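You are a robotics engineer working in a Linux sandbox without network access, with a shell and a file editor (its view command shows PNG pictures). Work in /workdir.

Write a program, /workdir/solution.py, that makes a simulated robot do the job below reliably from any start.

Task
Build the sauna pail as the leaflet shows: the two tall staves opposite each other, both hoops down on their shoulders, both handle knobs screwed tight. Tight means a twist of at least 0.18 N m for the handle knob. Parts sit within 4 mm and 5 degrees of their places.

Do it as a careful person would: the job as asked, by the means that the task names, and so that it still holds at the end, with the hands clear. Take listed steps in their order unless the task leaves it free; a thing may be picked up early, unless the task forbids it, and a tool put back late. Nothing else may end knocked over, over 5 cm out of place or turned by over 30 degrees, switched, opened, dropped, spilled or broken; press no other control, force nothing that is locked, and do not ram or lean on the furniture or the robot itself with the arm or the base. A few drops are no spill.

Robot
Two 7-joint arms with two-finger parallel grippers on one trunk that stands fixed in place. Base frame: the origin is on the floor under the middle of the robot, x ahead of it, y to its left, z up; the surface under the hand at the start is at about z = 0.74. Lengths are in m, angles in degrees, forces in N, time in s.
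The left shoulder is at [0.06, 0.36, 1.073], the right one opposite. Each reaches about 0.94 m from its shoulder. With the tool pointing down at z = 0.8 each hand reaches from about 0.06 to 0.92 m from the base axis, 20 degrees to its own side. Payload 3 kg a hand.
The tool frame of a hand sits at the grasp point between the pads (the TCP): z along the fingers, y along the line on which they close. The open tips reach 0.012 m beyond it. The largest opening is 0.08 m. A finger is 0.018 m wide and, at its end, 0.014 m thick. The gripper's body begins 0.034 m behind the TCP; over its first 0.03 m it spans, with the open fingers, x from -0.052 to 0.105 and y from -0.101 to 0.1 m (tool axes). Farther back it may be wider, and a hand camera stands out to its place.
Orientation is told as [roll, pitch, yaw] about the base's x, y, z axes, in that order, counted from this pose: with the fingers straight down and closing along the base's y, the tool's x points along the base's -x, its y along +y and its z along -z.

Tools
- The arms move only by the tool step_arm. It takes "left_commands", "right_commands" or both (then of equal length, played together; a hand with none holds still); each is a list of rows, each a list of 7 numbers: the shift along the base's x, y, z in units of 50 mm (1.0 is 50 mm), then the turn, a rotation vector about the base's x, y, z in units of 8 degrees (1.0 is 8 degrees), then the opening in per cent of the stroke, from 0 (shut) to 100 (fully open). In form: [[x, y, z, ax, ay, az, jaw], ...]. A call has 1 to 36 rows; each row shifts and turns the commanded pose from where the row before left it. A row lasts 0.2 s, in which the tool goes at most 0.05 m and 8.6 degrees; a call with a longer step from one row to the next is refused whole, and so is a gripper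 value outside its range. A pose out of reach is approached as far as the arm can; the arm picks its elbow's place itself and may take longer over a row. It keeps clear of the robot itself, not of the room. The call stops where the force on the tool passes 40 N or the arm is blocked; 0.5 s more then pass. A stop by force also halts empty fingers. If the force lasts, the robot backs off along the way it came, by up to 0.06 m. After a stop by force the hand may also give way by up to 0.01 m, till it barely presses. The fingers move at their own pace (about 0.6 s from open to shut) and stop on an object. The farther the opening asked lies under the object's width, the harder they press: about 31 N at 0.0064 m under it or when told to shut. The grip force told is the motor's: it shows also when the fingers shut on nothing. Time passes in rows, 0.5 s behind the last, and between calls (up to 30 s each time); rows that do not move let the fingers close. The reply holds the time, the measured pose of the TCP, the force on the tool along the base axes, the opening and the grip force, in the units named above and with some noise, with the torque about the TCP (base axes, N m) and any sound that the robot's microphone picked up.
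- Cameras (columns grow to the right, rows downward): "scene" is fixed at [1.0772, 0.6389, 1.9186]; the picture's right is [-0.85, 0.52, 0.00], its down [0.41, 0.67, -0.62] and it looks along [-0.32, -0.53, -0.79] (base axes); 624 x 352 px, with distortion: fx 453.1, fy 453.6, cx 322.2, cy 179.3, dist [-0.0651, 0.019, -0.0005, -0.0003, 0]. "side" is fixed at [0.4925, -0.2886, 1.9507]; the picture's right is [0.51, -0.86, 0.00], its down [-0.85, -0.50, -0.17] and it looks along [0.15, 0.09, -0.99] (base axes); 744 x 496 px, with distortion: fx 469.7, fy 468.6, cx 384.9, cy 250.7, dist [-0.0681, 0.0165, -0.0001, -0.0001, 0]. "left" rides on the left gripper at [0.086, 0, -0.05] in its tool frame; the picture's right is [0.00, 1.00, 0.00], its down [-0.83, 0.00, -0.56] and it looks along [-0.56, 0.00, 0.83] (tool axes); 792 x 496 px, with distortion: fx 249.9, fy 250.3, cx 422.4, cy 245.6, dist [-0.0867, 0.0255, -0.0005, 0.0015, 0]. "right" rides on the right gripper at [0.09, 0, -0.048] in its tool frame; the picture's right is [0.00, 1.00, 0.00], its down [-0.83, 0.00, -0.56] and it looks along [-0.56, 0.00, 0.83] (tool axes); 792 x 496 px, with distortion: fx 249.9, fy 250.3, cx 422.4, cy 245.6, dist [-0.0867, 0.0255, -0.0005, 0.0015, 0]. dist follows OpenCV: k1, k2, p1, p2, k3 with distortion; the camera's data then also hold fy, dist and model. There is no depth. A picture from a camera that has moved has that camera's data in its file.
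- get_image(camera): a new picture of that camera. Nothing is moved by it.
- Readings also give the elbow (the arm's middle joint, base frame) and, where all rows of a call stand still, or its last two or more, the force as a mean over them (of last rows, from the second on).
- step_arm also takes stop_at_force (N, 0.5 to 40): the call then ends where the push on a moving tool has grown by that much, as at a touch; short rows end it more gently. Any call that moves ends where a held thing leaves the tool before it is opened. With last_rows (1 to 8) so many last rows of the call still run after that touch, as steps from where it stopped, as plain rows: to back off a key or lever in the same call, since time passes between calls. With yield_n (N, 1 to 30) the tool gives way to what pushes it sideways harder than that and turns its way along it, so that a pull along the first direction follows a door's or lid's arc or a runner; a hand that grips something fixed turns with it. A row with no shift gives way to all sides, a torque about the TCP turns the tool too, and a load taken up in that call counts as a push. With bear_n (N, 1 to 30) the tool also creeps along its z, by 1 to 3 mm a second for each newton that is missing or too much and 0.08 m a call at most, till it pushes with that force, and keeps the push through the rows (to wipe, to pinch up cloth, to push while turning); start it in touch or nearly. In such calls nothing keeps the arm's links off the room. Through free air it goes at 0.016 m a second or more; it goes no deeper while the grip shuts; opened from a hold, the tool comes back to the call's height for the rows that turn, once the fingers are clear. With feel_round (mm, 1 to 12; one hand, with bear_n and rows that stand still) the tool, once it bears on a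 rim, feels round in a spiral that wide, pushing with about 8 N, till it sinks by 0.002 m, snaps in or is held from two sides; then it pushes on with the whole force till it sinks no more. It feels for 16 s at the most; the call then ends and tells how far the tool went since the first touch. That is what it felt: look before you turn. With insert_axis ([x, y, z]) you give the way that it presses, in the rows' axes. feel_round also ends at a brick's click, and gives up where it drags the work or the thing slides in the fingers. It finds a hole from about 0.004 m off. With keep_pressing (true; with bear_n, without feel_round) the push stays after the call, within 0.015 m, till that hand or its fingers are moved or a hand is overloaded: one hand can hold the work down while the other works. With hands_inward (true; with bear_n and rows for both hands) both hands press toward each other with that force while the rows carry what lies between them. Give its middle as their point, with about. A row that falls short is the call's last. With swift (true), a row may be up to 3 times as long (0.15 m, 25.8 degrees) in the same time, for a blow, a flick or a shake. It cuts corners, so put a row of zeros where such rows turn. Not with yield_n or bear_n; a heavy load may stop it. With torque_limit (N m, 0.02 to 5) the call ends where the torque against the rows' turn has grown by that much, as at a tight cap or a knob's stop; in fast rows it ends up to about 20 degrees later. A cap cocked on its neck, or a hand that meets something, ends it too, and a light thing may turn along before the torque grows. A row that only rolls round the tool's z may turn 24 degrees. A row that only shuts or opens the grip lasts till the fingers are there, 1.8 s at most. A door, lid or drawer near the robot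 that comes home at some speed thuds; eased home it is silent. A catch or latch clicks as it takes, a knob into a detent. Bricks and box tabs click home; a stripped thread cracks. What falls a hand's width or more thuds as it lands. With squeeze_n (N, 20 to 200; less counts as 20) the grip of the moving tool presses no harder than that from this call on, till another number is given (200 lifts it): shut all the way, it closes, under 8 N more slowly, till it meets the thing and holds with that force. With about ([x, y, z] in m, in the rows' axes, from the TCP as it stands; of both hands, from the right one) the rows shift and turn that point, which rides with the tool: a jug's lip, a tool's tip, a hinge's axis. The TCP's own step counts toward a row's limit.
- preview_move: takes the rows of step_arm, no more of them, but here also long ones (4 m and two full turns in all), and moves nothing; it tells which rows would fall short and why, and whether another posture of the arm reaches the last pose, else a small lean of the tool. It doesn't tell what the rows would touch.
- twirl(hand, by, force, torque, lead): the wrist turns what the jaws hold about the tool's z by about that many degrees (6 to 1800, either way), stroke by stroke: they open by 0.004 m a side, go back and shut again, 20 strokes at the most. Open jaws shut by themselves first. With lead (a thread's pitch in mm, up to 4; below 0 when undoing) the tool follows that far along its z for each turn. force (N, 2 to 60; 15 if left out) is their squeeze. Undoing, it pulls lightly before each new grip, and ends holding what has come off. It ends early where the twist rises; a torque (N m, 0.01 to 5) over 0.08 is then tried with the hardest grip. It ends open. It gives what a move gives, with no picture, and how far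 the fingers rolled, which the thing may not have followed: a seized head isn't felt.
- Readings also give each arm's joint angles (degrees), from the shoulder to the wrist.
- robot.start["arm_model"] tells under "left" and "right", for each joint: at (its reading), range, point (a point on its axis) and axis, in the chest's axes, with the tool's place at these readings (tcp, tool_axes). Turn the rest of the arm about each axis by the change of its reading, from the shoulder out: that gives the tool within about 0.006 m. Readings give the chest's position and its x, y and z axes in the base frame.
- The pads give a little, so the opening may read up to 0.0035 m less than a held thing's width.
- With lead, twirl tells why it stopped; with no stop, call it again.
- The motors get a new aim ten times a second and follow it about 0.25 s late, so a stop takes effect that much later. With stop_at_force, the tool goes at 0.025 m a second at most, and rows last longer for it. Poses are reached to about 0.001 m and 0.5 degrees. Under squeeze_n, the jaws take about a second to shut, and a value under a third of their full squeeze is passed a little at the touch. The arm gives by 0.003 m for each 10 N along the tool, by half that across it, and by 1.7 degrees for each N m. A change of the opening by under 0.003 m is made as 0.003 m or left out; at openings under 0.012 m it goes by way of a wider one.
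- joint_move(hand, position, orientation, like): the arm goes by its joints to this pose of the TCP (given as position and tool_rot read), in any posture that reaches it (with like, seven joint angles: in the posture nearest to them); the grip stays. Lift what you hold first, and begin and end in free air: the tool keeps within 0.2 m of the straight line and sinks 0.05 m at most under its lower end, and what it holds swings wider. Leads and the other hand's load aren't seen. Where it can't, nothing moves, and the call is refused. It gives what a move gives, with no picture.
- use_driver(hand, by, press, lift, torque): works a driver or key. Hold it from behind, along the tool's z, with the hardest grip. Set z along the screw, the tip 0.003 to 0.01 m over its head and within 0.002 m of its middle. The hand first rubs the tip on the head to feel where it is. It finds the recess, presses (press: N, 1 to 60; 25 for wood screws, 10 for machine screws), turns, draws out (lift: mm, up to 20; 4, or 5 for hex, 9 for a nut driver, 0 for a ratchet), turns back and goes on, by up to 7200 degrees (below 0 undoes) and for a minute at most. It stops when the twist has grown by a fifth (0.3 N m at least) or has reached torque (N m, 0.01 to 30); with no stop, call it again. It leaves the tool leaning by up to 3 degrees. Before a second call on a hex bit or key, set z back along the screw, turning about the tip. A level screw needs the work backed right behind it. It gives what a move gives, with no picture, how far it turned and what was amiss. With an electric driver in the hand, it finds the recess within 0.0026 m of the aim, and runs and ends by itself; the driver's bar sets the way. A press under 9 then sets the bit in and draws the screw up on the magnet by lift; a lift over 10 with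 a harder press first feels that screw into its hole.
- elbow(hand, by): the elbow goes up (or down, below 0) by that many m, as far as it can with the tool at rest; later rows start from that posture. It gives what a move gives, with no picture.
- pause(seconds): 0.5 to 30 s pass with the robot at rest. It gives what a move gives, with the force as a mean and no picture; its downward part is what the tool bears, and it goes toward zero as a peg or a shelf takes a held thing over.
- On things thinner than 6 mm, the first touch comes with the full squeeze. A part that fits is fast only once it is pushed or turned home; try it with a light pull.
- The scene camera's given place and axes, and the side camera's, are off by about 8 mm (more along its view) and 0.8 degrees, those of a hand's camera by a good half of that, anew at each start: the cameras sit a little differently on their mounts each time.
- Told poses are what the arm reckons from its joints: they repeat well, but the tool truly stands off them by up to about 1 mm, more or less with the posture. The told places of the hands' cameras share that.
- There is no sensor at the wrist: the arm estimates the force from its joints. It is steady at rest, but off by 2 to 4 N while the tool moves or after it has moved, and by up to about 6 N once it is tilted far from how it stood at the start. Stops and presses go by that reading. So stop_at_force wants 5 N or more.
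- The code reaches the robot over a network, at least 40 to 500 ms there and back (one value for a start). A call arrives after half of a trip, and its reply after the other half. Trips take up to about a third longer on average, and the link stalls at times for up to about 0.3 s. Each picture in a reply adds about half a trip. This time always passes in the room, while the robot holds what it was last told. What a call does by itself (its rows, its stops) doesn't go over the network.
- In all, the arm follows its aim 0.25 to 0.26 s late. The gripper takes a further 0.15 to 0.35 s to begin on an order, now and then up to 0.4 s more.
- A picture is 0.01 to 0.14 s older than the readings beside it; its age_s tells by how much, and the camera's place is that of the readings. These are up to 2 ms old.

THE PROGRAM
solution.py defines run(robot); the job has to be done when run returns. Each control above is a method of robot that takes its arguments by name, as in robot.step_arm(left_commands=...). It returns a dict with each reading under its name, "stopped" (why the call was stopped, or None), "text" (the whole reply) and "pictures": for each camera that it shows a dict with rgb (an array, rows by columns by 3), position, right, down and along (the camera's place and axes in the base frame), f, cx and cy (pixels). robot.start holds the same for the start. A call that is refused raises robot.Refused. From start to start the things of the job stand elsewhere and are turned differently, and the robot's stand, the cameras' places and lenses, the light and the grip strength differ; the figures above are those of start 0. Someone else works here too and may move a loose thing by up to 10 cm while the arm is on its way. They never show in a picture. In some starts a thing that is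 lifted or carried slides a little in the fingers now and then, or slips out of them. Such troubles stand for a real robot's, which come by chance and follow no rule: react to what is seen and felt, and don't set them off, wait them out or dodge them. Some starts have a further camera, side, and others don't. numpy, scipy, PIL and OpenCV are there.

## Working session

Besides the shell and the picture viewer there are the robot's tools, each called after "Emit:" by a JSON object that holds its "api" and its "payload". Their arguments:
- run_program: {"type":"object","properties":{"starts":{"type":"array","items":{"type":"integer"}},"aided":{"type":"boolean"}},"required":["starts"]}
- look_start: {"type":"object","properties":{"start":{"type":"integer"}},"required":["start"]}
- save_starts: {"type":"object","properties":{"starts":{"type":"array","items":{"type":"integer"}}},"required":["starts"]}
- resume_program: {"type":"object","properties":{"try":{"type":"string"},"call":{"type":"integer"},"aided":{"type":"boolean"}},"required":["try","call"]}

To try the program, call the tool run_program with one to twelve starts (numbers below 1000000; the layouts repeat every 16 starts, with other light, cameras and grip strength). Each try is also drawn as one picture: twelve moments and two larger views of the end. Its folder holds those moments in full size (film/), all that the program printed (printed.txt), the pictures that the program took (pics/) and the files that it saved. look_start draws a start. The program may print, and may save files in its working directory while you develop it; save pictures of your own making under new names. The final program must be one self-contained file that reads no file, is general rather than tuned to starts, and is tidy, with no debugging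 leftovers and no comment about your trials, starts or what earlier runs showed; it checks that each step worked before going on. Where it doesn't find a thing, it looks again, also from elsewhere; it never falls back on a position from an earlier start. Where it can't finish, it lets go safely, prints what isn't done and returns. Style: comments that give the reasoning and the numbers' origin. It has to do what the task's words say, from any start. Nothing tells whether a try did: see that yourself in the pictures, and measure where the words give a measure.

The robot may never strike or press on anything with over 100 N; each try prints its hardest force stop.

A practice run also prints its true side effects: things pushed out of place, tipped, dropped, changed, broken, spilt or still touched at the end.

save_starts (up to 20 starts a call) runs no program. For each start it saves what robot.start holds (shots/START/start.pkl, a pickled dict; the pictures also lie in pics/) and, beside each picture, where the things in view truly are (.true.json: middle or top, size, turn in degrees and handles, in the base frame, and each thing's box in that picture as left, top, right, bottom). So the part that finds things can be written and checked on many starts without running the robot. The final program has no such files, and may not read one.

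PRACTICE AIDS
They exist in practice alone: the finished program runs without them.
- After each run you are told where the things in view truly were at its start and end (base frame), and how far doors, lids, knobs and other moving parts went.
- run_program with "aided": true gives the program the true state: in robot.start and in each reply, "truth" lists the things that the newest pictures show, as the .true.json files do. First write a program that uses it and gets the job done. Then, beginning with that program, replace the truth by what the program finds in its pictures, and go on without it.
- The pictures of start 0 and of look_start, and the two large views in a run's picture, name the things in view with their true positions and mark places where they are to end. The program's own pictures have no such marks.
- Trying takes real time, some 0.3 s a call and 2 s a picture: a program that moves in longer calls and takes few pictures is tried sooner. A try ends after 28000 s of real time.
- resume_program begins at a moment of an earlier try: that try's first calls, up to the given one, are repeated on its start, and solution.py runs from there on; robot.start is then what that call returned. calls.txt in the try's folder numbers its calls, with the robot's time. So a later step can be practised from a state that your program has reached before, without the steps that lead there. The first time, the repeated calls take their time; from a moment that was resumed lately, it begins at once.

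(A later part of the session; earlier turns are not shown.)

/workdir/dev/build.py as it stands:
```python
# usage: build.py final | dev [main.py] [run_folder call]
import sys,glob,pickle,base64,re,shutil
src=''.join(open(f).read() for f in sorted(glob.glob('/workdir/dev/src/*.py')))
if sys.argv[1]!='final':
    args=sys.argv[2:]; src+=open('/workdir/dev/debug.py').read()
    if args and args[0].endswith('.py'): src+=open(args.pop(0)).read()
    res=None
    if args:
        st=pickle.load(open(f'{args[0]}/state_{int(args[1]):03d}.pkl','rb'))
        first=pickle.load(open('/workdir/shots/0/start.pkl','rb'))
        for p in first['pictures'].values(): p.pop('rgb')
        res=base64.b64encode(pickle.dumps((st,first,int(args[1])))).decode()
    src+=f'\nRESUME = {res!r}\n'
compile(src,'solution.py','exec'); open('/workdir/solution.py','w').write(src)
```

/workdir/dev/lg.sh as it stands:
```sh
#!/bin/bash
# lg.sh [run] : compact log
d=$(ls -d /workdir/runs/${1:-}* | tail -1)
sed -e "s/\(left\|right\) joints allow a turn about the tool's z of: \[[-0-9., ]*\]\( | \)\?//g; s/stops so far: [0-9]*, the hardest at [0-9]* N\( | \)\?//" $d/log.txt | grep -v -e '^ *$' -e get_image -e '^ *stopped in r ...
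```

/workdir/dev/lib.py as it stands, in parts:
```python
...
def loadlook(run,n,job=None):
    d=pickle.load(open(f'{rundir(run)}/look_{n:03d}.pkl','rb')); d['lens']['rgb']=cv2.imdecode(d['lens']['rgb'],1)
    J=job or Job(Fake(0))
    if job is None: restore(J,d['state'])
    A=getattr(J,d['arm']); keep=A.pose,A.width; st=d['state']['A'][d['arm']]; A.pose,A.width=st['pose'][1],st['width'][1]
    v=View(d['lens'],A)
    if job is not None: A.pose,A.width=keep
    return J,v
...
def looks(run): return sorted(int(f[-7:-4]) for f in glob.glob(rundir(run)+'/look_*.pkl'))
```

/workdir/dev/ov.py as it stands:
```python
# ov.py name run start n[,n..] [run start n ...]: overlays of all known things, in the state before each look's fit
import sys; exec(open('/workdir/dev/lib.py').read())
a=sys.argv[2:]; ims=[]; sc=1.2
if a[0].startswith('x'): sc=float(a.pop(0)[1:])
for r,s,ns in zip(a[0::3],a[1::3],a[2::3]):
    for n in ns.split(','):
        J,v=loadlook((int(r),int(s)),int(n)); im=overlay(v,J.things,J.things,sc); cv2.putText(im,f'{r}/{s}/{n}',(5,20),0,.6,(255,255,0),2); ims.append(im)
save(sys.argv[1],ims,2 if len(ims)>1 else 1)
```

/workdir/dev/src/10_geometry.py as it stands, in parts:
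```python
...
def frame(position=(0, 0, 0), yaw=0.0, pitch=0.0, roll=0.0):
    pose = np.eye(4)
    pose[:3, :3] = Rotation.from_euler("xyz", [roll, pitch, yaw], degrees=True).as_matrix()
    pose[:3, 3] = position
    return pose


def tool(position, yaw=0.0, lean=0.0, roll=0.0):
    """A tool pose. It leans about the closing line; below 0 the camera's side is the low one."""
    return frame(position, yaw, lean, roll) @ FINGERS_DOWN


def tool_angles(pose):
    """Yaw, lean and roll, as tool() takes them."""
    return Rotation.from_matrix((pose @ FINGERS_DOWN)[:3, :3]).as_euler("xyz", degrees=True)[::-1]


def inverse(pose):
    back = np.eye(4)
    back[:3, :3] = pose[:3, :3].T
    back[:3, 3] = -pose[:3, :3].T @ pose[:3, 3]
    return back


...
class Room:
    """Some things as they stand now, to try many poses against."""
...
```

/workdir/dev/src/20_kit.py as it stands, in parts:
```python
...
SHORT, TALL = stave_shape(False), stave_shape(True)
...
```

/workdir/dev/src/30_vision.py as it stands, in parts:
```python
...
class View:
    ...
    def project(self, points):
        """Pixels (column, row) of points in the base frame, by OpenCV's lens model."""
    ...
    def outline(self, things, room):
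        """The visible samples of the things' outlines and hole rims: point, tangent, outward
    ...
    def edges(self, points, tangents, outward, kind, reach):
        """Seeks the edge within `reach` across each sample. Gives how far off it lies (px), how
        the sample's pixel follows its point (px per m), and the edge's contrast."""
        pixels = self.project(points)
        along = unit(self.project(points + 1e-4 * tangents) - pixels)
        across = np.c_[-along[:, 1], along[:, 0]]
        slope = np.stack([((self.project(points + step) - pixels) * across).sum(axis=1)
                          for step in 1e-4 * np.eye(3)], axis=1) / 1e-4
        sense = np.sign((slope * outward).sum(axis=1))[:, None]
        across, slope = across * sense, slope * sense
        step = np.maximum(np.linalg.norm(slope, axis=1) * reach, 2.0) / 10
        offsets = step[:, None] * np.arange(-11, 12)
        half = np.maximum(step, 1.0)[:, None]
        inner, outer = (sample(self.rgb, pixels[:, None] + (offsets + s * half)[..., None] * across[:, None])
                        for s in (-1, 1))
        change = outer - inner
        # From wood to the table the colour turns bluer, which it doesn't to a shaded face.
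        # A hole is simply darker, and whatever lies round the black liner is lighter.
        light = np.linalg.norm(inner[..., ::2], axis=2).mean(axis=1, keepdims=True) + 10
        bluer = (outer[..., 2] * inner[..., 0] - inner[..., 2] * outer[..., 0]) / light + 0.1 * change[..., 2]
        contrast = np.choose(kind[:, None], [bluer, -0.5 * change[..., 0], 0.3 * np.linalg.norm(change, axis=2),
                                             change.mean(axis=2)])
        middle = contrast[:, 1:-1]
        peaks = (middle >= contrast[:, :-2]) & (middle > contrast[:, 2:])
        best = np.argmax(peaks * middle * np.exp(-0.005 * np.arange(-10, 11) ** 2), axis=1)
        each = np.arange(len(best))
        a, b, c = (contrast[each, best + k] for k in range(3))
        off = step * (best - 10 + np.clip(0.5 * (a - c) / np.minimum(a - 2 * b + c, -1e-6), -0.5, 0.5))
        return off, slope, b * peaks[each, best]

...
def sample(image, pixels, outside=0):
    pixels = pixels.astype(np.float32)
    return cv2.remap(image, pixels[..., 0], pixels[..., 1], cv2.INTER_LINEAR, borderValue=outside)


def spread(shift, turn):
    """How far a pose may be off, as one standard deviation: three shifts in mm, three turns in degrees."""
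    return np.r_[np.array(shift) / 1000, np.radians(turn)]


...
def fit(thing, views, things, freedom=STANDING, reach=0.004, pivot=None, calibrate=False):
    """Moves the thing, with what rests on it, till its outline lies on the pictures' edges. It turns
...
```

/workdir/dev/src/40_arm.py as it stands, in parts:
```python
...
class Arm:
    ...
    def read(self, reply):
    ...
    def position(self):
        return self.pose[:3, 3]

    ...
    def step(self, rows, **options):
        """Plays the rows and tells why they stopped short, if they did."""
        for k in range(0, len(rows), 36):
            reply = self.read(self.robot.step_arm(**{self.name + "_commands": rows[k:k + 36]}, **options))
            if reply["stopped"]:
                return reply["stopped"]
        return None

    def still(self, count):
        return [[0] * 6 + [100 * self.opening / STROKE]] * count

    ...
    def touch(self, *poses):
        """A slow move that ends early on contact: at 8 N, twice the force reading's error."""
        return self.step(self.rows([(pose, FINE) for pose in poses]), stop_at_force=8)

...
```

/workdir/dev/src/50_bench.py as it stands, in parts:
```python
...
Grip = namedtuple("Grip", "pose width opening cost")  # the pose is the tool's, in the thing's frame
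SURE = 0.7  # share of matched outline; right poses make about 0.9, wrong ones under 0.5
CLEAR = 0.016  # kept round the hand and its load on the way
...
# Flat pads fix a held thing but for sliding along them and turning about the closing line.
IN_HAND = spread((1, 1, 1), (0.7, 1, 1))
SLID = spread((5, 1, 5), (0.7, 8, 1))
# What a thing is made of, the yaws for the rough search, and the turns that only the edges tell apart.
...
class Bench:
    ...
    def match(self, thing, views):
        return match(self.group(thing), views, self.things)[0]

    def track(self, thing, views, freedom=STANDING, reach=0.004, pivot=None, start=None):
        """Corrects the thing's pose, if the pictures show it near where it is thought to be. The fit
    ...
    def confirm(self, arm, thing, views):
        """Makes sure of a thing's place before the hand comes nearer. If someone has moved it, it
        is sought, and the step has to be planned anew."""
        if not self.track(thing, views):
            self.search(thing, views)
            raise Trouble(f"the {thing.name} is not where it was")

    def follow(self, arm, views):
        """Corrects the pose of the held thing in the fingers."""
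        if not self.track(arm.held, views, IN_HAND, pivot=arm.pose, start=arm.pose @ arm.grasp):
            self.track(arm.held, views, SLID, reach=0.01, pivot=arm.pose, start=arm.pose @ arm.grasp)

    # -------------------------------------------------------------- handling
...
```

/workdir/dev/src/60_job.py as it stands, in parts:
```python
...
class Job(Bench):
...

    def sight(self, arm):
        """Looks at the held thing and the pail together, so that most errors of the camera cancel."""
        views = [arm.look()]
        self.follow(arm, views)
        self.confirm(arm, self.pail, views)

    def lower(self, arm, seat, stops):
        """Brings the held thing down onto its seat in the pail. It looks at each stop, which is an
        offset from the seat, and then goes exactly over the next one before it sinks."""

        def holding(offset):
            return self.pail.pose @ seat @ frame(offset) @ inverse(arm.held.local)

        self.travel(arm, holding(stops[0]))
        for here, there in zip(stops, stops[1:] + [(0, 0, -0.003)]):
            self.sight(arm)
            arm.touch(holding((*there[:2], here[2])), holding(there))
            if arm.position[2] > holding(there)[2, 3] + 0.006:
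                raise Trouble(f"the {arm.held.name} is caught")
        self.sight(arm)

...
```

View /workdir/v/a.png

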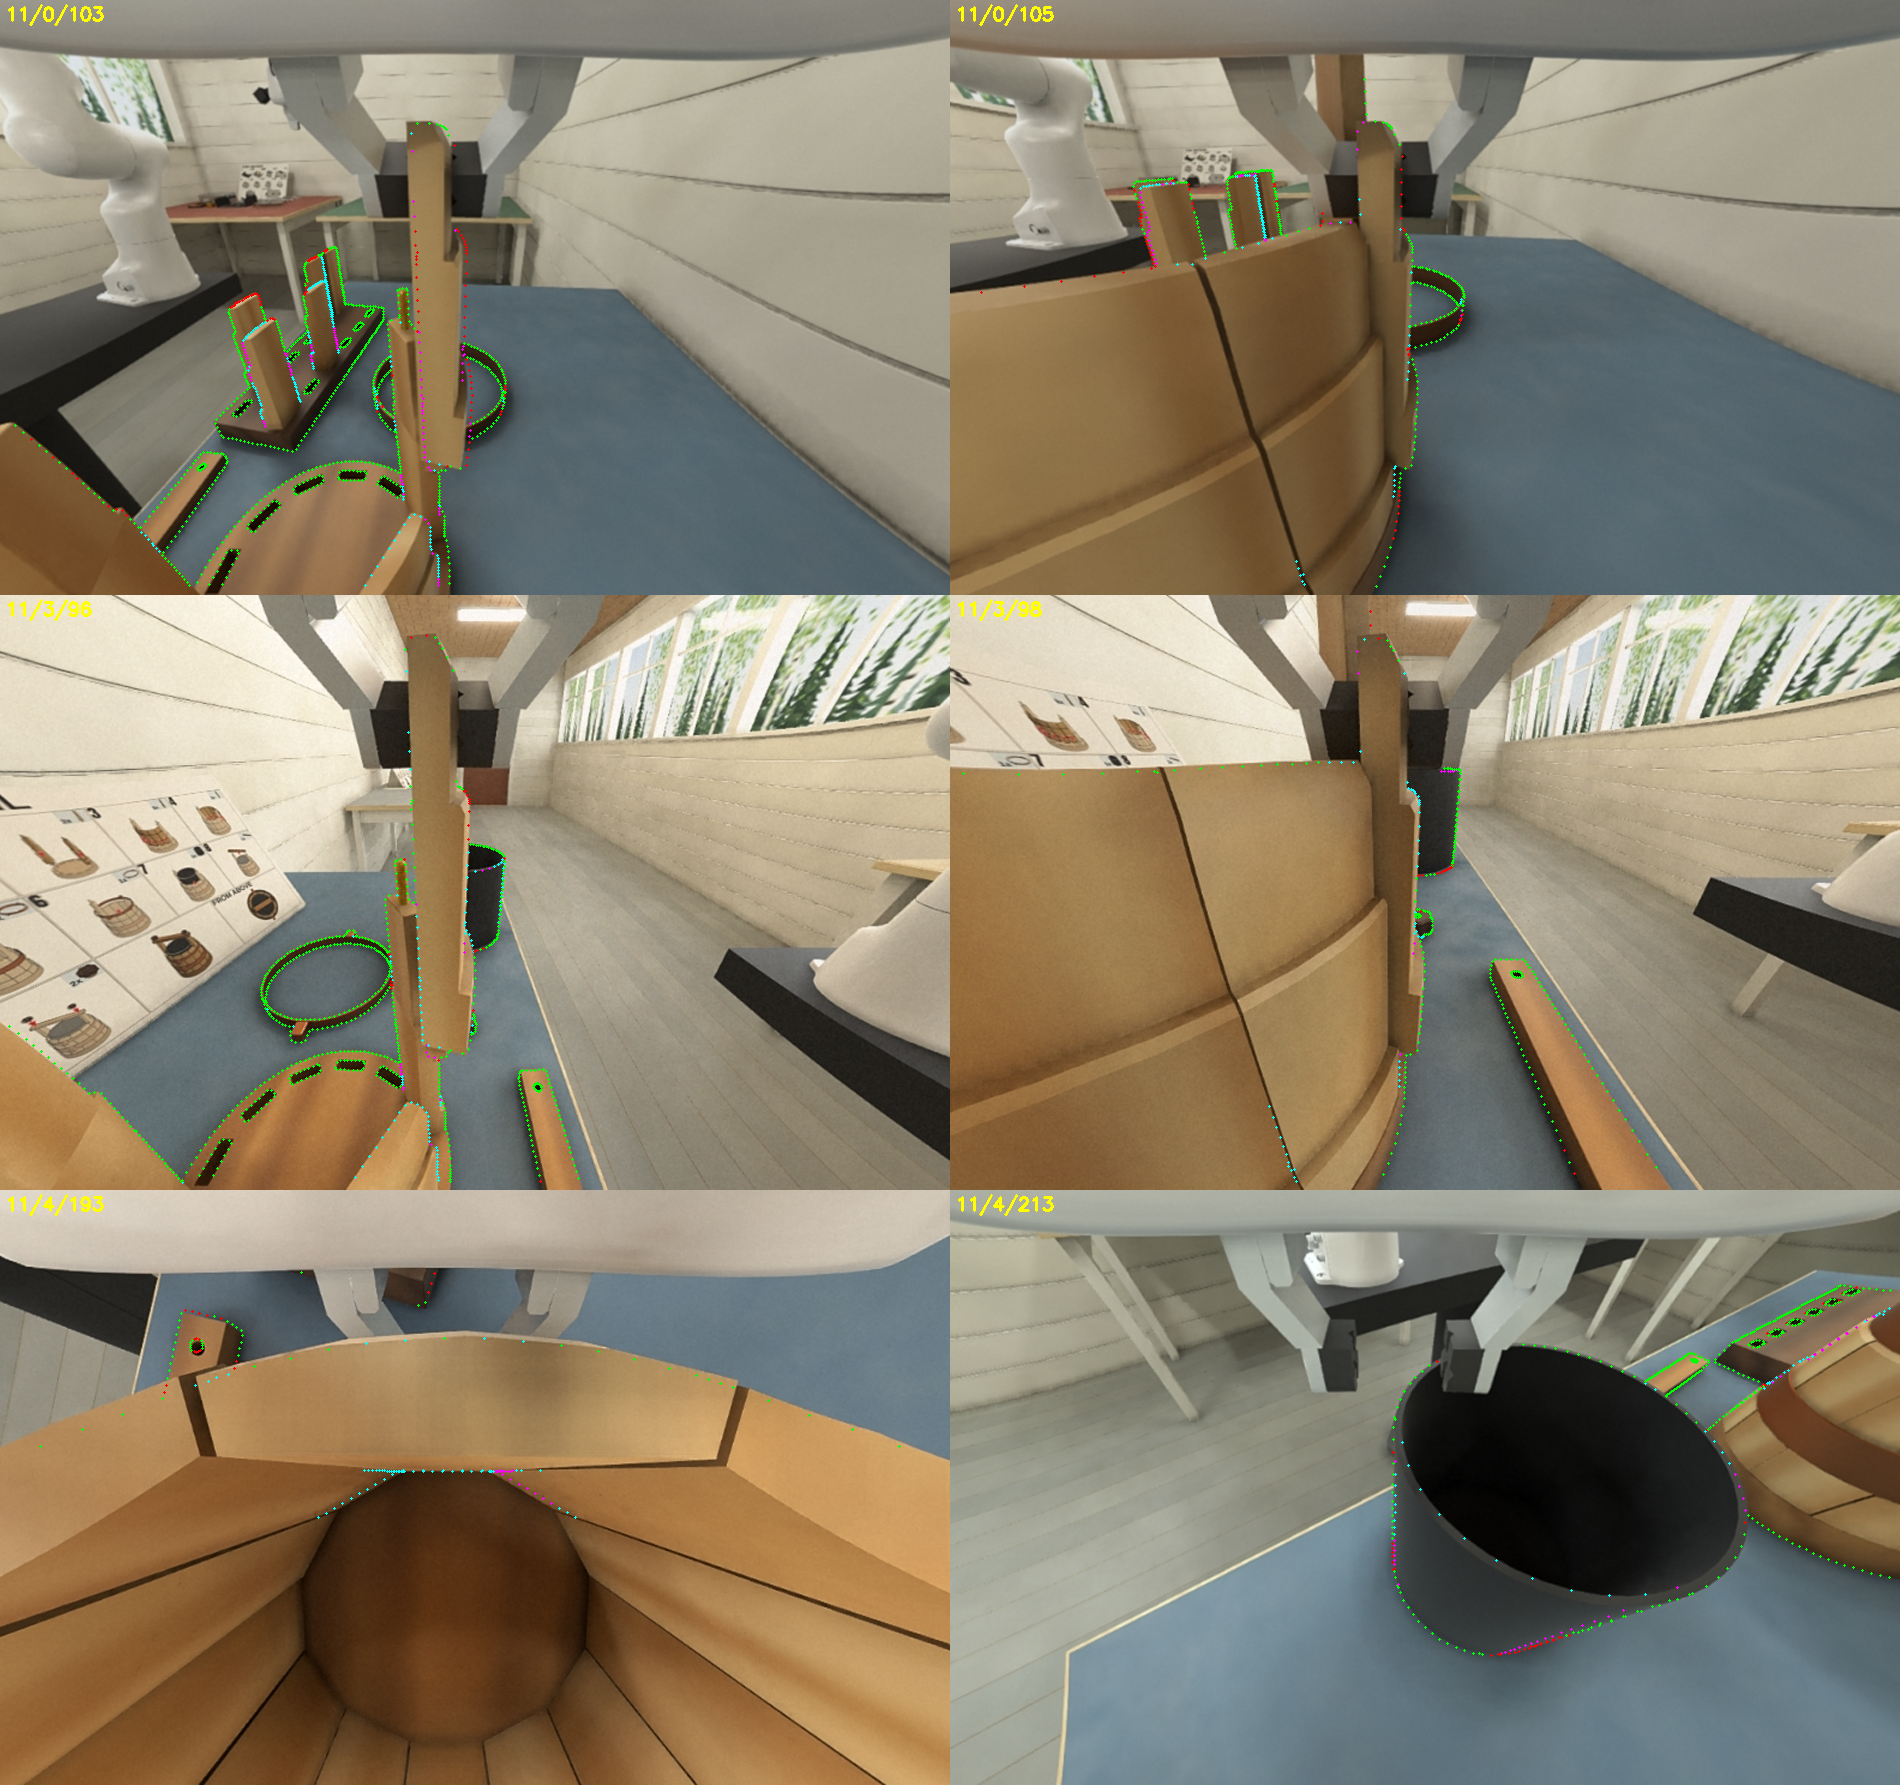

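```bash
cd /workdir && cat > dev/t5.py <<'E'
exec(open('/workdir/dev/lib.py').read())
np.set_printoptions(suppress=True,linewidth=200,precision=1)
for run in [(11,4),(11,0),(11,3)]:
  for n in looks(run):
    J,v=loadlook(run,n); a=v.arm
    if a.held and a.held.shape in (SHORT,TALL):
        t=a.held; t.local=a.grasp; m0=J.match(t,[v]); fit(t,[v],J.things,spread((2,2,2),(2,2,2)),0.004,a.pose)
        d=t.local@inverse(a.grasp); h=(t.position[2]-0.768)*1e3
        e=inverse(a.grasp)@t.local@frame((0,0,-.02)); 
        if h>10: print(run[1],n,t.name[0],np.round(tool_angles(a.grip.pose)[:2]),f'h={h:4.0f} m {m0:.2f}>{J.match(t,[v]):.2f}',d[:3,3]*1e3,Rotation.from_matrix(d[:3,:3]).as_rotvec(degrees=True),'tenon',e[:3,3]*1e3+[0,0,20])
J,v=loadlook((11,4),213); J.track(J.liner,[v])
P,T,O,K,_=v.outline([J.liner],Room(J.things+v.hand)); off,sl,c=v.edges(P,T,O,K,.002); u=v.project(P); lv=sample(v.rgb,u[None]).mean(axis=2)[0]
bad=~((np.abs(off)<np.maximum(1.5,.0012*np.linalg.norm(sl,axis=1)))&(c>7.5))
print(np.c_[u,K,off,c,lv][bad][::4])
E
python dev/t5.py
```

```text
4 32 t [-90. -30.] h=  61 m 0.94>0.95 [-0.9  0.7 -0.6] [-0.2  0.2 -0.6] tenon [0.1 0.3 1. ]
4 34 t [-90. -30.] h=  27 m 0.93>0.91 [-0.5  0.6 -0.8] [-0.   0.1 -0.4] tenon [0.1 0.2 1. ]
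4 44 t [-90. -40.] h=  61 m 0.98>0.98 [ 0.8  0.6 -1.1] [ 0.5 -0.7  0.1] tenon [-0.4 -1.2  0.3]
4 46 t [-90. -40.] h=  26 m 0.96>0.94 [ 0.4  0.6 -1. ] [ 0.4 -0.6  0.1] tenon [-0.4 -1.2  0.5]
4 57 s [-90. -30.] h= 167 m 0.98>0.90 [-0.8  0.7  0.6] [0.5 0.6 0.2] tenon [-0.   0.5 -0.2]
4 59 s [-90. -30.] h=  26 m 0.90>0.94 [-0.4  0.5  0.4] [0.5 0.4 0.4] tenon [-0.1  0.5 -0.2]
4 68 s [-90. -14.] h= 167 m 0.96>0.97 [ 0.5  0.6 -0.5] [ 0.1  0.2 -0.1] tenon [0.2 1.2 0.4]
4 70 s [-90. -14.] h=  25 m 0.98>0.98 [ 0.5  0.6 -0.5] [ 0.1  0.4 -0.1] tenon [0.3 1.4 0.4]
4 79 s [-90.   0.] h= 166 m 0.97>0.97 [-0.3  0.6 -0.2] [ 0.2  0.  -0.1] tenon [ 0.2 -0.3  0.2]
4 81 s [-90.   0.] h=  26 m 1.00>1.00 [ 0.3  0.6 -0.3] [ 0.1 -0.2 -0.1] tenon [ 0.3 -0.2  0.3]
4 90 s [-90.   0.] h= 164 m 0.92>0.92 [0.5 0.6 0.7] [ 0.2 -0.2  0. ] tenon [ 0.1 -0.  -0.6]
4 92 s [-90.   0.] h=  26 m 0.99>0.99 [0.2 0.6 0.7] [ 0.2  0.2 -0. ] tenon [ 0.2  0.6 -0.7]
4 102 s [ 90. -30.] h= 164 m 0.62>0.89 [-1.7  0.9  2. ] [-0.7  1.1 -0.9] tenon [-1.3 -0.  -1. ]
4 104 s [ 90. -30.] h=  26 m 0.40>0.86 [0.1 1.6 0.5] [ 0.5 -0.2  0.5] tenon [-1.1  0.6 -0.4]
4 115 s [-90. -30.] h= 164 m 0.81>0.83 [-2.5  0.6  4.2] [-0.2  1.4 -0.8] tenon [-0.  -1.  -2.4]
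4 117 s [-90. -30.] h=  25 m 0.81>0.76 [-0.4  0.8  1.1] [ 0.4  0.  -0.4] tenon [-0.4 -0.9 -0.8]
4 126 s [-90. -14.] h= 166 m 0.61>0.69 [-3.  -0.4  0.4] [0.3 1.6 1.5] tenon [-0.2  0.7  0.4]
4 128 s [-90. -14.] h=  26 m 0.73>0.72 [-0.2  1.  -0.7] [ 0.3  0.1 -0.5] tenon [-0.1  0.2  0.7]
4 137 s [-90.   0.] h= 165 m 0.89>0.90 [0.3 0.6 0.8] [ 0.2 -0.3 -0.1] tenon [ 0.2 -0.5 -0.8]
4 139 s [-90.   0.] h=  24 m 0.73>0.73 [0.6 0.7 2. ] [ 0.2 -0.9 -0.5] tenon [ 0.3 -1.5 -2. ]
4 150 s [90.  0.] h= 163 m 0.85>0.99 [-0.3  0.7  1.4] [-0.1  0.5 -0.2] tenon [-0.8 -0.9 -1.4]
4 152 s [90.  0.] h=  26 m 0.84>1.00 [0.  0.8 1.2] [-0.1  0.4 -0.2] tenon [-0.9 -1.  -1.2]
4 163 s [ 90. -30.] h= 164 m 0.75>0.96 [-0.   0.8  0.5] [-0.9  0.2 -1.1] tenon [-1.5 -0.2 -0.5]
4 165 s [ 90. -30.] h=  25 m 0.64>0.99 [0.4 0.8 0.4] [-0.7 -0.2 -0.6] tenon [-1.5  0.3 -0.5]
0 32 t [-90. -30.] h=  61 m 0.43>0.92 [-1.   1.4  0.2] [ 0.1  0.5 -0. ] tenon [1.1 0.8 0.4]
0 34 t [-90. -30.] h=  26 m 0.36>0.90 [-0.2  1.4 -0.3] [0.1 0.2 0.1] tenon [1.1 0.7 0.4]
0 44 t [-90. -40.] h=  62 m 0.30>0.92 [-0.8  1.2 -0.9] [ 0.7 -0.5  0.7] tenon [ 0.7 -1.8  1.3]
0 46 t [-90. -40.] h=  26 m 0.30>0.91 [-0.8  1.2 -1. ] [ 0.7 -0.4  0.6] tenon [ 0.8 -1.4  1.3]
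0 56 s [-90. -30.] h= 165 m 0.55>0.78 [-3.8  1.   1.9] [1.3 1.8 1.3] tenon [-0.2 -0.1  0.1]
0 58 s [-90. -30.] h=  26 m 0.74>0.95 [-2.7  1.2  1.1] [0.8 1.2 0.6] tenon [ 0.2 -0.1  0.3]
0 67 s [-90. -14.] h= 165 m 0.46>0.87 [-1.6  1.3  0.3] [0.2 1.1 0.2] tenon [1.  1.  0.1]
0 69 s [-90. -14.] h=  25 m 0.48>0.98 [-0.7  1.4  0.2] [ 0.1  0.7 -0.1] tenon [ 1.1  0.8 -0. ]
0 78 s [-90.   0.] h= 165 m 0.46>0.93 [-0.2  1.4  0. ] [0.3 0.3 0.3] tenon [ 0.8  0.6 -0. ]
0 80 s [-90.   0.] h=  26 m 0.33>0.94 [ 0.2  1.4 -0.2] [ 0.1  0.3 -0.1] tenon [1.1 0.9 0.2]
0 90 s [-90.  14.] h= 167 m 0.52>0.87 [ 0.9  1.3 -0.9] [ 0.2 -0.6  0.8] tenon [ 0.3 -0.6  1.1]
0 92 s [-90.  14.] h=  25 m 0.65>0.98 [ 0.2  1.4 -0.1] [ 0.2 -0.4  0.1] tenon [ 0.9 -0.9  0.1]
0 103 s [ 90. -30.] h= 165 m 0.21>0.74 [-0.7  1.4  0. ] [-0.8  0.4 -0.5] tenon [-2.4 -0.3  0.3]
0 105 s [ 90. -30.] h=  25 m 0.21>0.78 [ 0.4  1.4 -0.5] [-0.8 -0.2 -0.1] tenon [-2.8 -0.1  0.3]
3 26 t [-90. -30.] h=  63 m 0.92>0.94 [ 0.2 -0.2 -1.5] [ 0.3 -0.1  0.4] tenon [-0.5  0.4  1.2]
3 28 t [-90. -30.] h=  27 m 0.93>0.94 [ 0.3 -0.2 -1.5] [ 0.3 -0.3  0.4] tenon [-0.4  0.1  1.2]
3 38 t [-90. -20.] h=  63 m 0.86>0.94 [-3.  -0.1 -0.5] [ 0.   0.6 -0.1] tenon [-0.4 -0.5  1.5]
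3 40 t [-90. -20.] h=  26 m 0.89>0.97 [-1.5 -0.1 -1. ] [-0.   0.1 -0.1] tenon [-0.3 -0.8  1.5]
3 49 s [-90. -30.] h= 169 m 0.86>0.93 [-1.7 -0.1 -1.8] [0.7 0.6 1.3] tenon [-0.1  0.9  2.3]
3 51 s [-90. -30.] h=  26 m 0.82>0.97 [ 0.  -0.2 -2.3] [ 0.9 -0.4  1.7] tenon [-0.1  0.3  2. ]
3 61 s [-90. -14.] h= 166 m 0.98>0.98 [ 0.1 -0.3 -0.1] [ 0.3 -0.   0.4] tenon [-0.7  0.1  0.1]
3 63 s [-90. -14.] h=  26 m 0.96>0.98 [ 0.2 -0.2 -0.2] [ 0.  -0.2  0.1] tenon [-0.2 -0.3  0.1]
3 72 s [-90.   0.] h= 167 m 0.95>0.95 [-1.9 -0.2 -0.4] [ 0.   0.8 -0.1] tenon [-0.3  0.   0.4]
3 74 s [-90.   0.] h=  25 m 1.00>1.00 [-1.3 -0.2 -0.5] [0.  0.6 0.1] tenon [-0.3  0.2  0.5]
3 83 s [-90.   0.] h= 166 m 0.95>0.96 [-0.2 -0.2  0.2] [-0.   0.1 -0.2] tenon [-0.1  0.1 -0.2]
3 85 s [-90.   0.] h=  25 m 0.99>0.99 [-1.2 -0.2  0.2] [-0.1  0.6 -0.1] tenon [-0.   0.3 -0.2]
3 96 s [ 90. -30.] h= 165 m 0.76>0.77 [-1.2 -0.3  0.9] [-0.2  0.9  0.5] tenon [-0.6 -0.7 -0.3]
3 98 s [ 90. -30.] h=  25 m 0.79>0.94 [ 0.3 -0.7  1.2] [ 0.1 -0.4  2. ] tenon [-1.1  1.2 -1.1]
[[283.3 122.3   3.   -0.7   5.   81.7]
 [302.5 116.    3.   -2.8   4.2  74.4]
 [132.9 248.5   2.   -4.6  13.6  70.6]
 [421.9 276.9   3.   -2.9   5.7  72.7]
 [422.3 189.8   3.   -2.2   0.   82.7]
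 [422.3 193.2   3.   -2.3   0.   83.9]
 [419.5 268.9   2.    1.2   6.3  81. ]
 [420.9 190.7   2.   -0.9   3.4  82.1]
 [417.3 166.9   2.    0.6   6.5  70.6]
 [254.2 135.9   2.    4.2   7.2  71.5]
 [288.8 123.7   2.    1.5   2.6  73.3]
 [311.7 115.7   2.    3.    3.2  71.9]
 [328.  110.2   2.    1.2   1.3  68.3]
 [325.2 108.9   3.   -2.8   0.   67.3]
 [293.7 118.2   3.   -2.8   5.1  75.6]
 [312.4 112.3   3.   -2.9   4.3  71.3]
 [281.7 122.    3.   -2.1   5.4  83.3]
 [303.7 115.    3.    2.8   4.1  69.6]
 [319.9 109.9   3.    1.9   1.9  66.6]]
```

```bash
cd /workdir && python - <<'E'
def sub(p,*pairs):
    s=open(p).read()
    for a,b in zip(pairs[::2],pairs[1::2]):
        assert s.count(a)==1,(p,a,s.count(a)); s=s.replace(a,b)
    open(p,'w').write(s)
open('dev/ed.py','w').write('''def sub(p,*pairs):
    p='/workdir/dev/'+p; s=open(p).read()
    for a,b in zip(pairs[::2],pairs[1::2]):
        assert s.count(a)==1,(p,a,s.count(a)); s=s.replace(a,b)
    open(p,'w').write(s)
''')
sub('dev/src/30_vision.py',"whatever lies round the black liner is lighter.","whatever lies round the black liner is lighter or bluer.",
"change.mean(axis=2)])","change.mean(axis=2) + np.abs(change[..., 2] - change[..., 0])])")
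sub('dev/src/50_bench.py',"IN_HAND = spread((1, 1, 1), (0.7, 1, 1))\nSLID = spread((5, 1, 5), (0.7, 8, 1))","IN_HAND = spread((1, 2, 1), (0.7, 1, 0.3))\nSLID = spread((5, 2, 5), (0.7, 8, 0.3))\nSETTLED = spread((0.5, 0.5, 0.5), (0.05, 0.05, 0.2))",
"""        if not self.track(arm.held, views, IN_HAND, pivot=arm.pose, start=arm.pose @ arm.grasp):
            self.track(arm.held, views, SLID, reach=0.01, pivot=arm.pose, start=arm.pose @ arm.grasp)
""","""        pivot = tool(arm.position, tool_angles(arm.pose)[0])
        if not self.track(arm.held, views, IN_HAND, pivot=pivot, start=arm.pose @ arm.grasp):
            self.track(arm.held, views, SLID, reach=0.01, pivot=pivot, start=arm.pose @ arm.grasp)
""","SURE = 0.7 ","SURE = 0.65 ")
sub('dev/src/60_job.py',"""    def sight(self, arm):""","""    def sight(self, arm, first=False):""",
"""        self.confirm(arm, self.pail, views)

    def lower""","""        if first:
            self.confirm(arm, self.pail, views)
        else:
            self.track(self.pail, views, SETTLED, reach=0.002, start=self.pail.pose)

    def lower""",
"""            self.sight(arm)
            arm.touch(holding((*there[:2], here[2])), holding(there))
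            if arm.position[2] > holding(there)[2, 3] + 0.006:
                raise""","""            self.sight(arm, here is stops[0])
            arm.touch(holding((*there[:2], here[2])), holding(there))
            if arm.position[2] > holding(there)[2, 3] + 0.005 and there[2] < 0:
                arm.step(arm.still(2), bear_n=15, feel_round=3, insert_axis=[0, 0, -1])
            if arm.position[2] > holding(there)[2, 3] + 0.006:
                raise""")
E
python dev/build.py dev runs/011_start4 210; grep -n "^210\|^211" runs/011_start4/calls.txt
```

```text
210:210 537.7 s step_arm
211:211 546.7 s step_arm
```

Emit:
{"api": "resume_program", "payload": {"try": "011_start4", "call": 210, "aided": true}}

```text
start 4: the program ran to its end; ended at 625 s after 27 calls; force stops 0; side effects: pail handle is still touched; picture: runs/012_start4/film.png
truly, at the start (base frame, m): pail bottom middle [0.782, -0.209, 0.754], turned -74.0 degrees; tall handle stave middle [0.664, 0.233, 0.866], turned 89.0 degrees; short stave middle [0.595, -0.032, 0.819], turned 89.0 degrees; short stave middle [0.596, 0.021, 0.819], turned 89.0 degrees; short stave middle [0.596, 0.074, 0.819], turned 89.0 degrees; short stave middle [0.597, 0.127, 0.819], turned 89.0 degrees; short stave middle [0.598, 0.18, 0.819], turned 89.0 degrees; tall handle stave middle [0.664, 0.18, 0.866], turned 89.0 degrees; short stave middle [0.598, 0.233, 0.819], turned 89.0 degrees; short stave middle [0.661, -0.032, 0.819], turned 89.0 degrees; short stave middle [0.662, 0.021, 0.819], turned 89.0 degrees; short stave middle [0.662, 0.074, 0.819], turned 89.0 degrees; short stave middle [0.663, 0.127, 0.819], turned 89.0 degrees; wide hoop middle [0.808, 0.086, 0.752], turned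 -95.0 degrees; narrow hoop middle [0.825, -0.454, 0.747], turned -91.0 degrees; pail liner middle [0.619, -0.553, 0.809], turned -85.0 degrees
truly, at the end (base frame, m): pail bottom middle [0.742, -0.218, 0.754], turned -74.0 degrees; tall handle stave middle [0.823, -0.194, 0.867], turned -73.0 degrees; short stave middle [0.66, -0.197, 0.821], turned 77.0 degrees; short stave middle [0.8, -0.157, 0.82], turned -44.0 degrees; short stave middle [0.681, -0.159, 0.82], turned 46.0 degrees; short stave middle [0.719, -0.137, 0.82], turned 16.0 degrees; short stave middle [0.762, -0.136, 0.82], turned -14.0 degrees; tall handle stave middle [0.66, -0.24, 0.867], turned 108.0 degrees; short stave middle [0.684, -0.279, 0.82], turned 136.0 degrees; short stave middle [0.824, -0.237, 0.82], turned -103.0 degrees; short stave middle [0.803, -0.276, 0.82], turned -134.0 degrees; short stave middle [0.766, -0.299, 0.82], turned -164.0 degrees; short stave middle [0.722, -0.299, 0.82], turned 166.0 degrees; wide hoop middle [0.742, -0.218, 0.81], turned -74.0 degrees; narrow hoop middle [0.742, -0.217, 0.865], turned -73.0 degrees; pail liner middle [0.741, -0.217, 0.837], turned -37.0 degrees
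EXC Trouble('the handle bar is caught') lower:1173 < install:1214 < set_bar:1227 < attempt:1239 < build:1254
calls 237 clock 625.1 cpu 11
```

```bash
cd /workdir && dev/lg.sh 012 | grep -v arrived | cut -c1-230; python dev/ov.py a 12 4 $(ls runs/012_start4/look_*.pkl | tail -4 | sed 's/.*look_//; s/.pkl//' | paste -sd,)
```

```text
 > STATE 210 set_liner 
#211 t=546.8 right rows=36 p=[0.5847, -0.6085, 0.9308] r=[0.2, 0.1, 146.0] F=[-0.3, 1.1, -0.4] w=0.0297 g=0.1
#212 t=548.6 right rows=6 p=[0.5829, -0.612, 0.9152] r=[0.2, 0.0, 148.3] F=[-0.5, 1.1, 0.9] w=0.0297 g=0.1
 > track liner ok 0.82 n=160 moved [0.1 0.8 -0.9] [0.1 0.1 -1.8] -> liner [620.2 -552.7 739.4] yaw -3.4 tilt 0.1
#214 t=551.0 right rows=8 p=[0.5809, -0.6119, 0.8798] r=[-0.3, 0.0, 146.9] F=[-0.5, -0.2, -0.2] w=0.0297 g=0.1
#215 t=552.4 right rows=2 p=[0.5808, -0.6118, 0.88] r=[-0.2, 0.0, 146.9] F=[-1.0, 0.2, 0.3] w=0.002 g=21.0
#216 t=557.8 right rows=23 p=[0.7627, -0.2825, 1.1467] r=[0.1, -0.1, -163.7] F=[-0.6, 0.5, -1.6] w=0.0018 g=21.8
 > track liner ok 0.90 n=101 moved [2.1 -4.2 -1.2] [-0.5 0.4 -0.4] -> liner [748.3 -216.5 1005.5] yaw 45.8 tilt 0.8
 > track pail ok 0.85 n=242 moved [-0.9 -0. -0.8] [0.1 -0.1 0.6] -> pail [742.1 -216.7 740.1] yaw 16.9 tilt 0.0
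#218 t=561.8 right rows=14 touch p=[0.758, -0.2849, 1.1093] r=[-0.6, 0.3, -162.7] F=[-0.6, 0.8, -1.5] w=0.0018 g=21.1
 > track liner ok 0.87 n=98 moved [-0. -0.2 -0.] [-0.1 -0. 0.] -> liner [742.6 -217.2 968.8] yaw 46.8 tilt 0.1
 > track pail ok 0.85 n=246 moved [0.2 0. 0.1] [0. -0. -0.] -> pail [742.3 -216.6 740.2] yaw 16.9 tilt 0.0
#220 t=566.7 right rows=19 touch p=[0.7575, -0.2845, 1.037] r=[-0.6, 0.3, -162.7] F=[-0.4, 0.7, -1.3] w=0.0018 g=20.9
 > track liner ok 0.87 n=76 moved [-0.1 -0.2 -0.] [-0.1 0. -0.] -> liner [742.6 -217.1 897.] yaw 46.8 tilt 0.2
 > track pail ok 0.84 n=232 moved [0.4 -0.2 0.2] [0. 0. -0.] -> pail [742.7 -216.7 740.3] yaw 16.9 tilt 0.0
#222 t=570.0 right rows=11 touch p=[0.7582, -0.2844, 1.0037] r=[-0.6, 0.3, -162.7] F=[-0.6, -0.3, -1.8] w=0.0018 g=20.5
 > track liner ok 0.90 n=64 moved [-0. -0.4 0.2] [-0.2 -0. -0.] -> liner [743.4 -217.5 863.5] yaw 46.8 tilt 0.4
 > track pail ok 0.86 n=237 moved [0.1 -0.1 0.1] [0. -0. -0.1] -> pail [742.8 -216.8 740.4] yaw 16.7 tilt 0.1
#224 t=575.9 right rows=24 touch p=[0.7585, -0.285, 0.908] r=[-1.2, 0.0, -162.7] F=[-2.4, -0.8, 5.3] w=0.002 g=20.9
 > track liner ok 0.92 n=33 moved [-1.3 1.8 -0.5] [0.4 -0.4 0.3] -> liner [739.9 -216.6 768.2] yaw 47.1 tilt 0.8
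 > track pail ok 0.83 n=188 moved [0. -0.2 0.4] [-0. 0. -0.1] -> pail [743. -217. 740.9] yaw 16.6 tilt 0.0
#226 t=578.5 right rows=2 p=[0.7585, -0.285, 0.908] r=[-1.2, 0.0, -162.7] F=[-0.6, 0.3, 0.0] w=0.03 g=0.0
 > STATE 226 set_bar 
#227 t=591.6 right rows=36 p=[0.571, -0.1383, 0.8013] r=[-0.2, 20.0, 92.0] F=[-0.5, -0.1, 0.6] w=0.0449 g=0.1
#228 t=592.8 right rows=3 p=[0.5706, -0.1383, 0.7874] r=[-0.1, 20.0, 92.0] F=[-0.7, -0.5, 1.1] w=0.0449 g=0.2
 > track handle bar ok 1.00 n=104 moved [-3. -0.6 3.4] [-0.1 -0. 0.1] -> handle bar [574. -201.2 742.6] yaw 92.0 tilt 0.0
#230 t=595.1 right rows=8 p=[0.5711, -0.1413, 0.7582] r=[0.0, 20.1, 92.0] F=[-0.9, 0.1, -0.1] w=0.0449 g=0.2
#231 t=596.5 right rows=2 p=[0.5711, -0.1413, 0.7583] r=[0.0, 20.1, 92.0] F=[-0.9, 0.2, 0.0] w=0.0253 g=20.6
#232 t=602.0 right rows=23 p=[0.6856, -0.2337, 1.0229] r=[-0.2, 20.1, -163.7] F=[-0.4, 1.6, -1.5] w=0.0253 g=21.1
 > track handle bar ok 1.00 n=60 moved [1. 0.6 -1.] [0. 0.2 0.1] -> handle bar [743.5 -216.8 1006.2] yaw -163.6 tilt 0.2
 > track pail ok 0.80 n=171 moved [-0. 0.5 -0.7] [-0. 0. 0.6] -> pail [742.8 -216.6 740.2] yaw 17.2 tilt 0.0
#234 t=604.6 right rows=7 touch p=[0.6847, -0.235, 1.0085] r=[0.2, 19.7, -162.6] F=[0.0, 0.7, -0.5] w=0.0253 g=21.4
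 > track handle bar ok 1.00 n=59 moved [-0. -0. 0.1] [-0. 0. -0.] -> handle bar [742.3 -217.1 991.3] yaw -162.6 tilt 0.3
 > track pail ok 0.83 n=174 moved [0.1 -0. 0.1] [0. 0. -0.1] -> pail [742.8 -216.6 740.4] yaw 17.1 tilt 0.0
#236 t=607.9 right rows=11 touch p=[0.6851, -0.2339, 0.9852] r=[-0.1, 20.5, -162.8] F=[-0.8, 0.3, -0.4] w=0.0253 g=20.9 stop=row 11: TOUCH
#237 t=625.1 right rows=2 {'bear_n': 15, 'feel_round': 3, 'insert_axis': [0, 0, -1]} p=[0.6853, -0.2309, 0.9847] r=[0.0, 20.5, -164.0] F=[1.1, -1.0, 5.8] w=0.0253 g=20.7
 the right tool went since the first touch: [-0.0002, 0.0027, -0.0002]
 > TROUBLE the handle bar is caught
 > EXC Trouble('the handle bar is caught') lower:1173 < install:1214 < set_bar:1227 < attempt:1239 < build:1254
 > STATE 237 end
```

View /workdir/v/a.png

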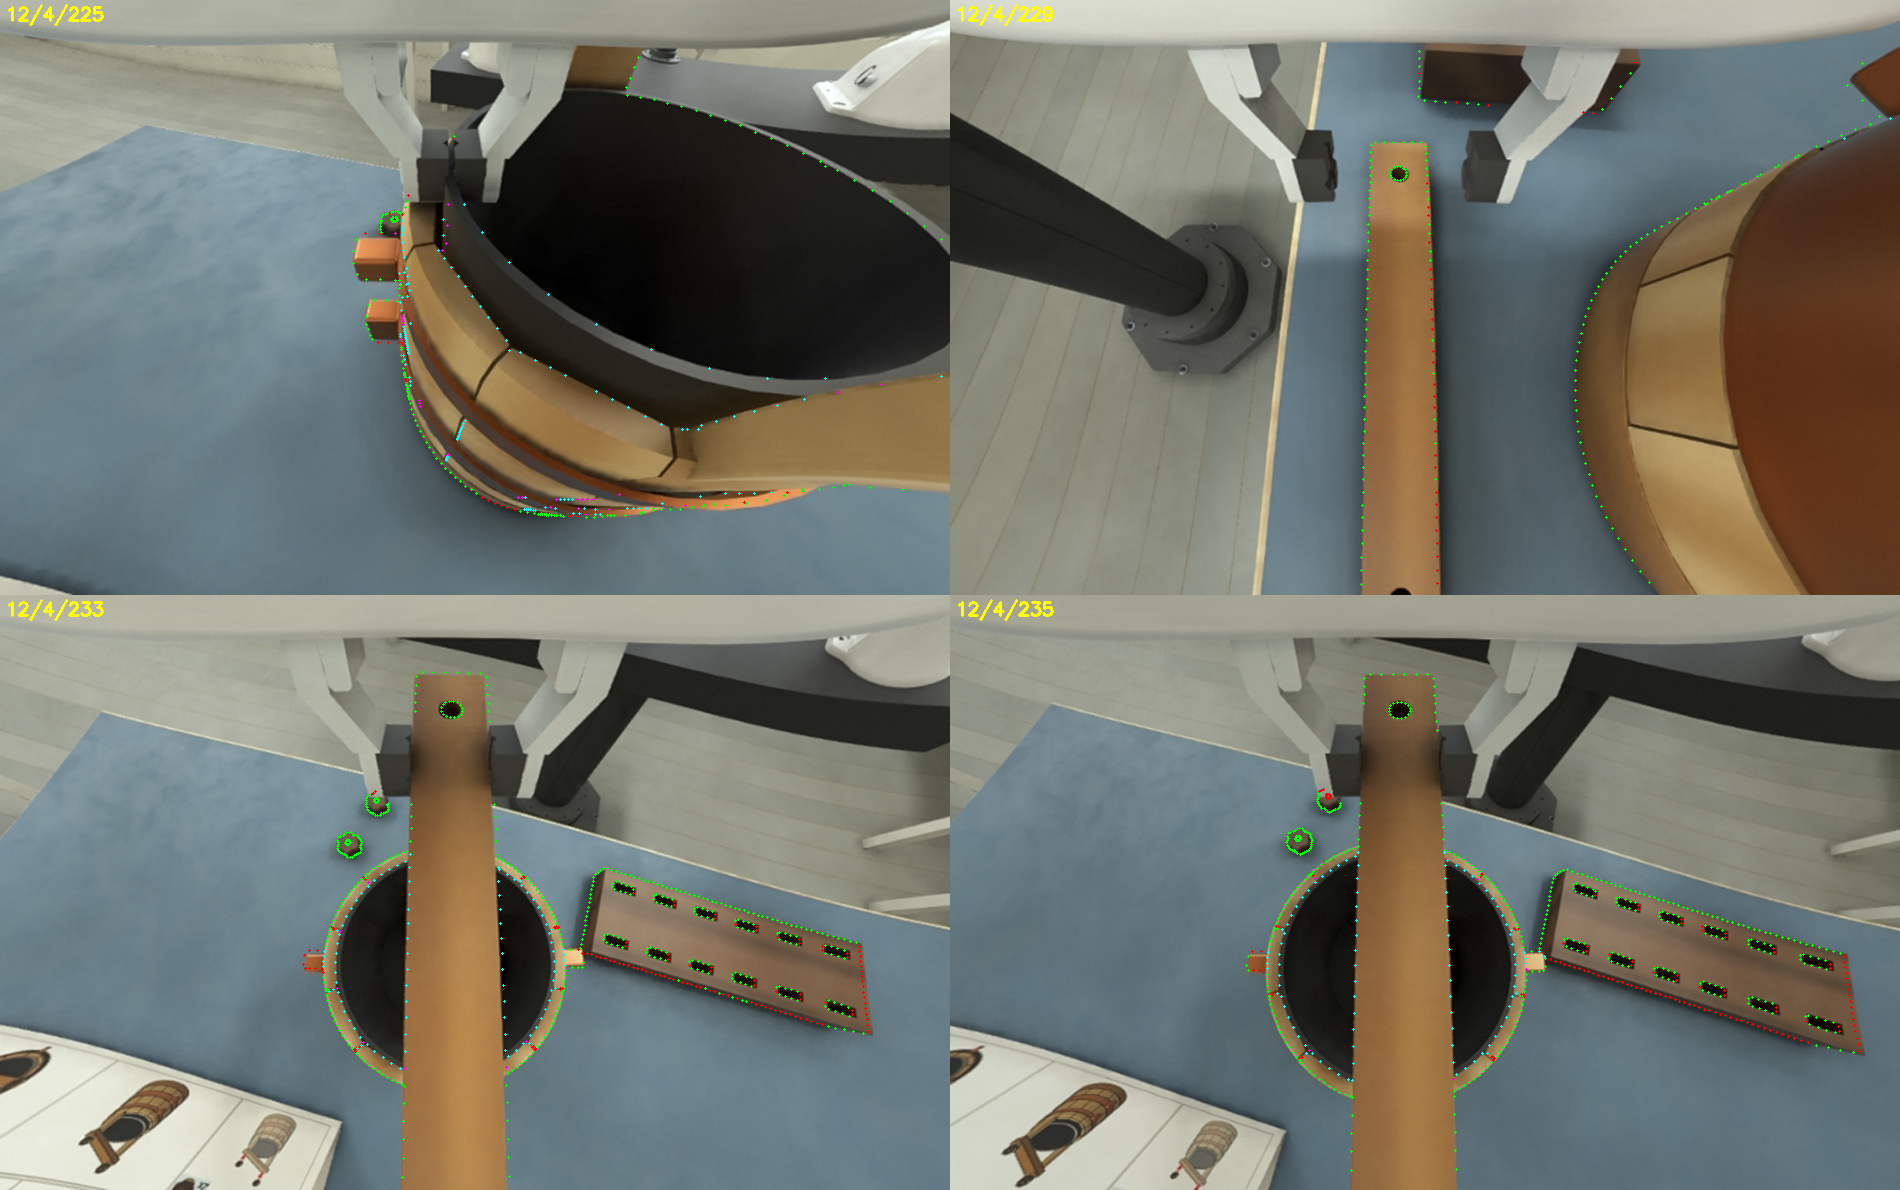

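```bash
cd /workdir && python -c "
import cv2
im=cv2.imread('runs/012_start4/film.png'); print(im.shape); cv2.imwrite('v/a.png',cv2.resize(im[600:],None,fx=1.3,fy=1.3))"; ls runs/012_start4/film | tail -3
```

```text
(1000, 1280, 3)
09_425s.png
10_526s.png
11_625s.png
```

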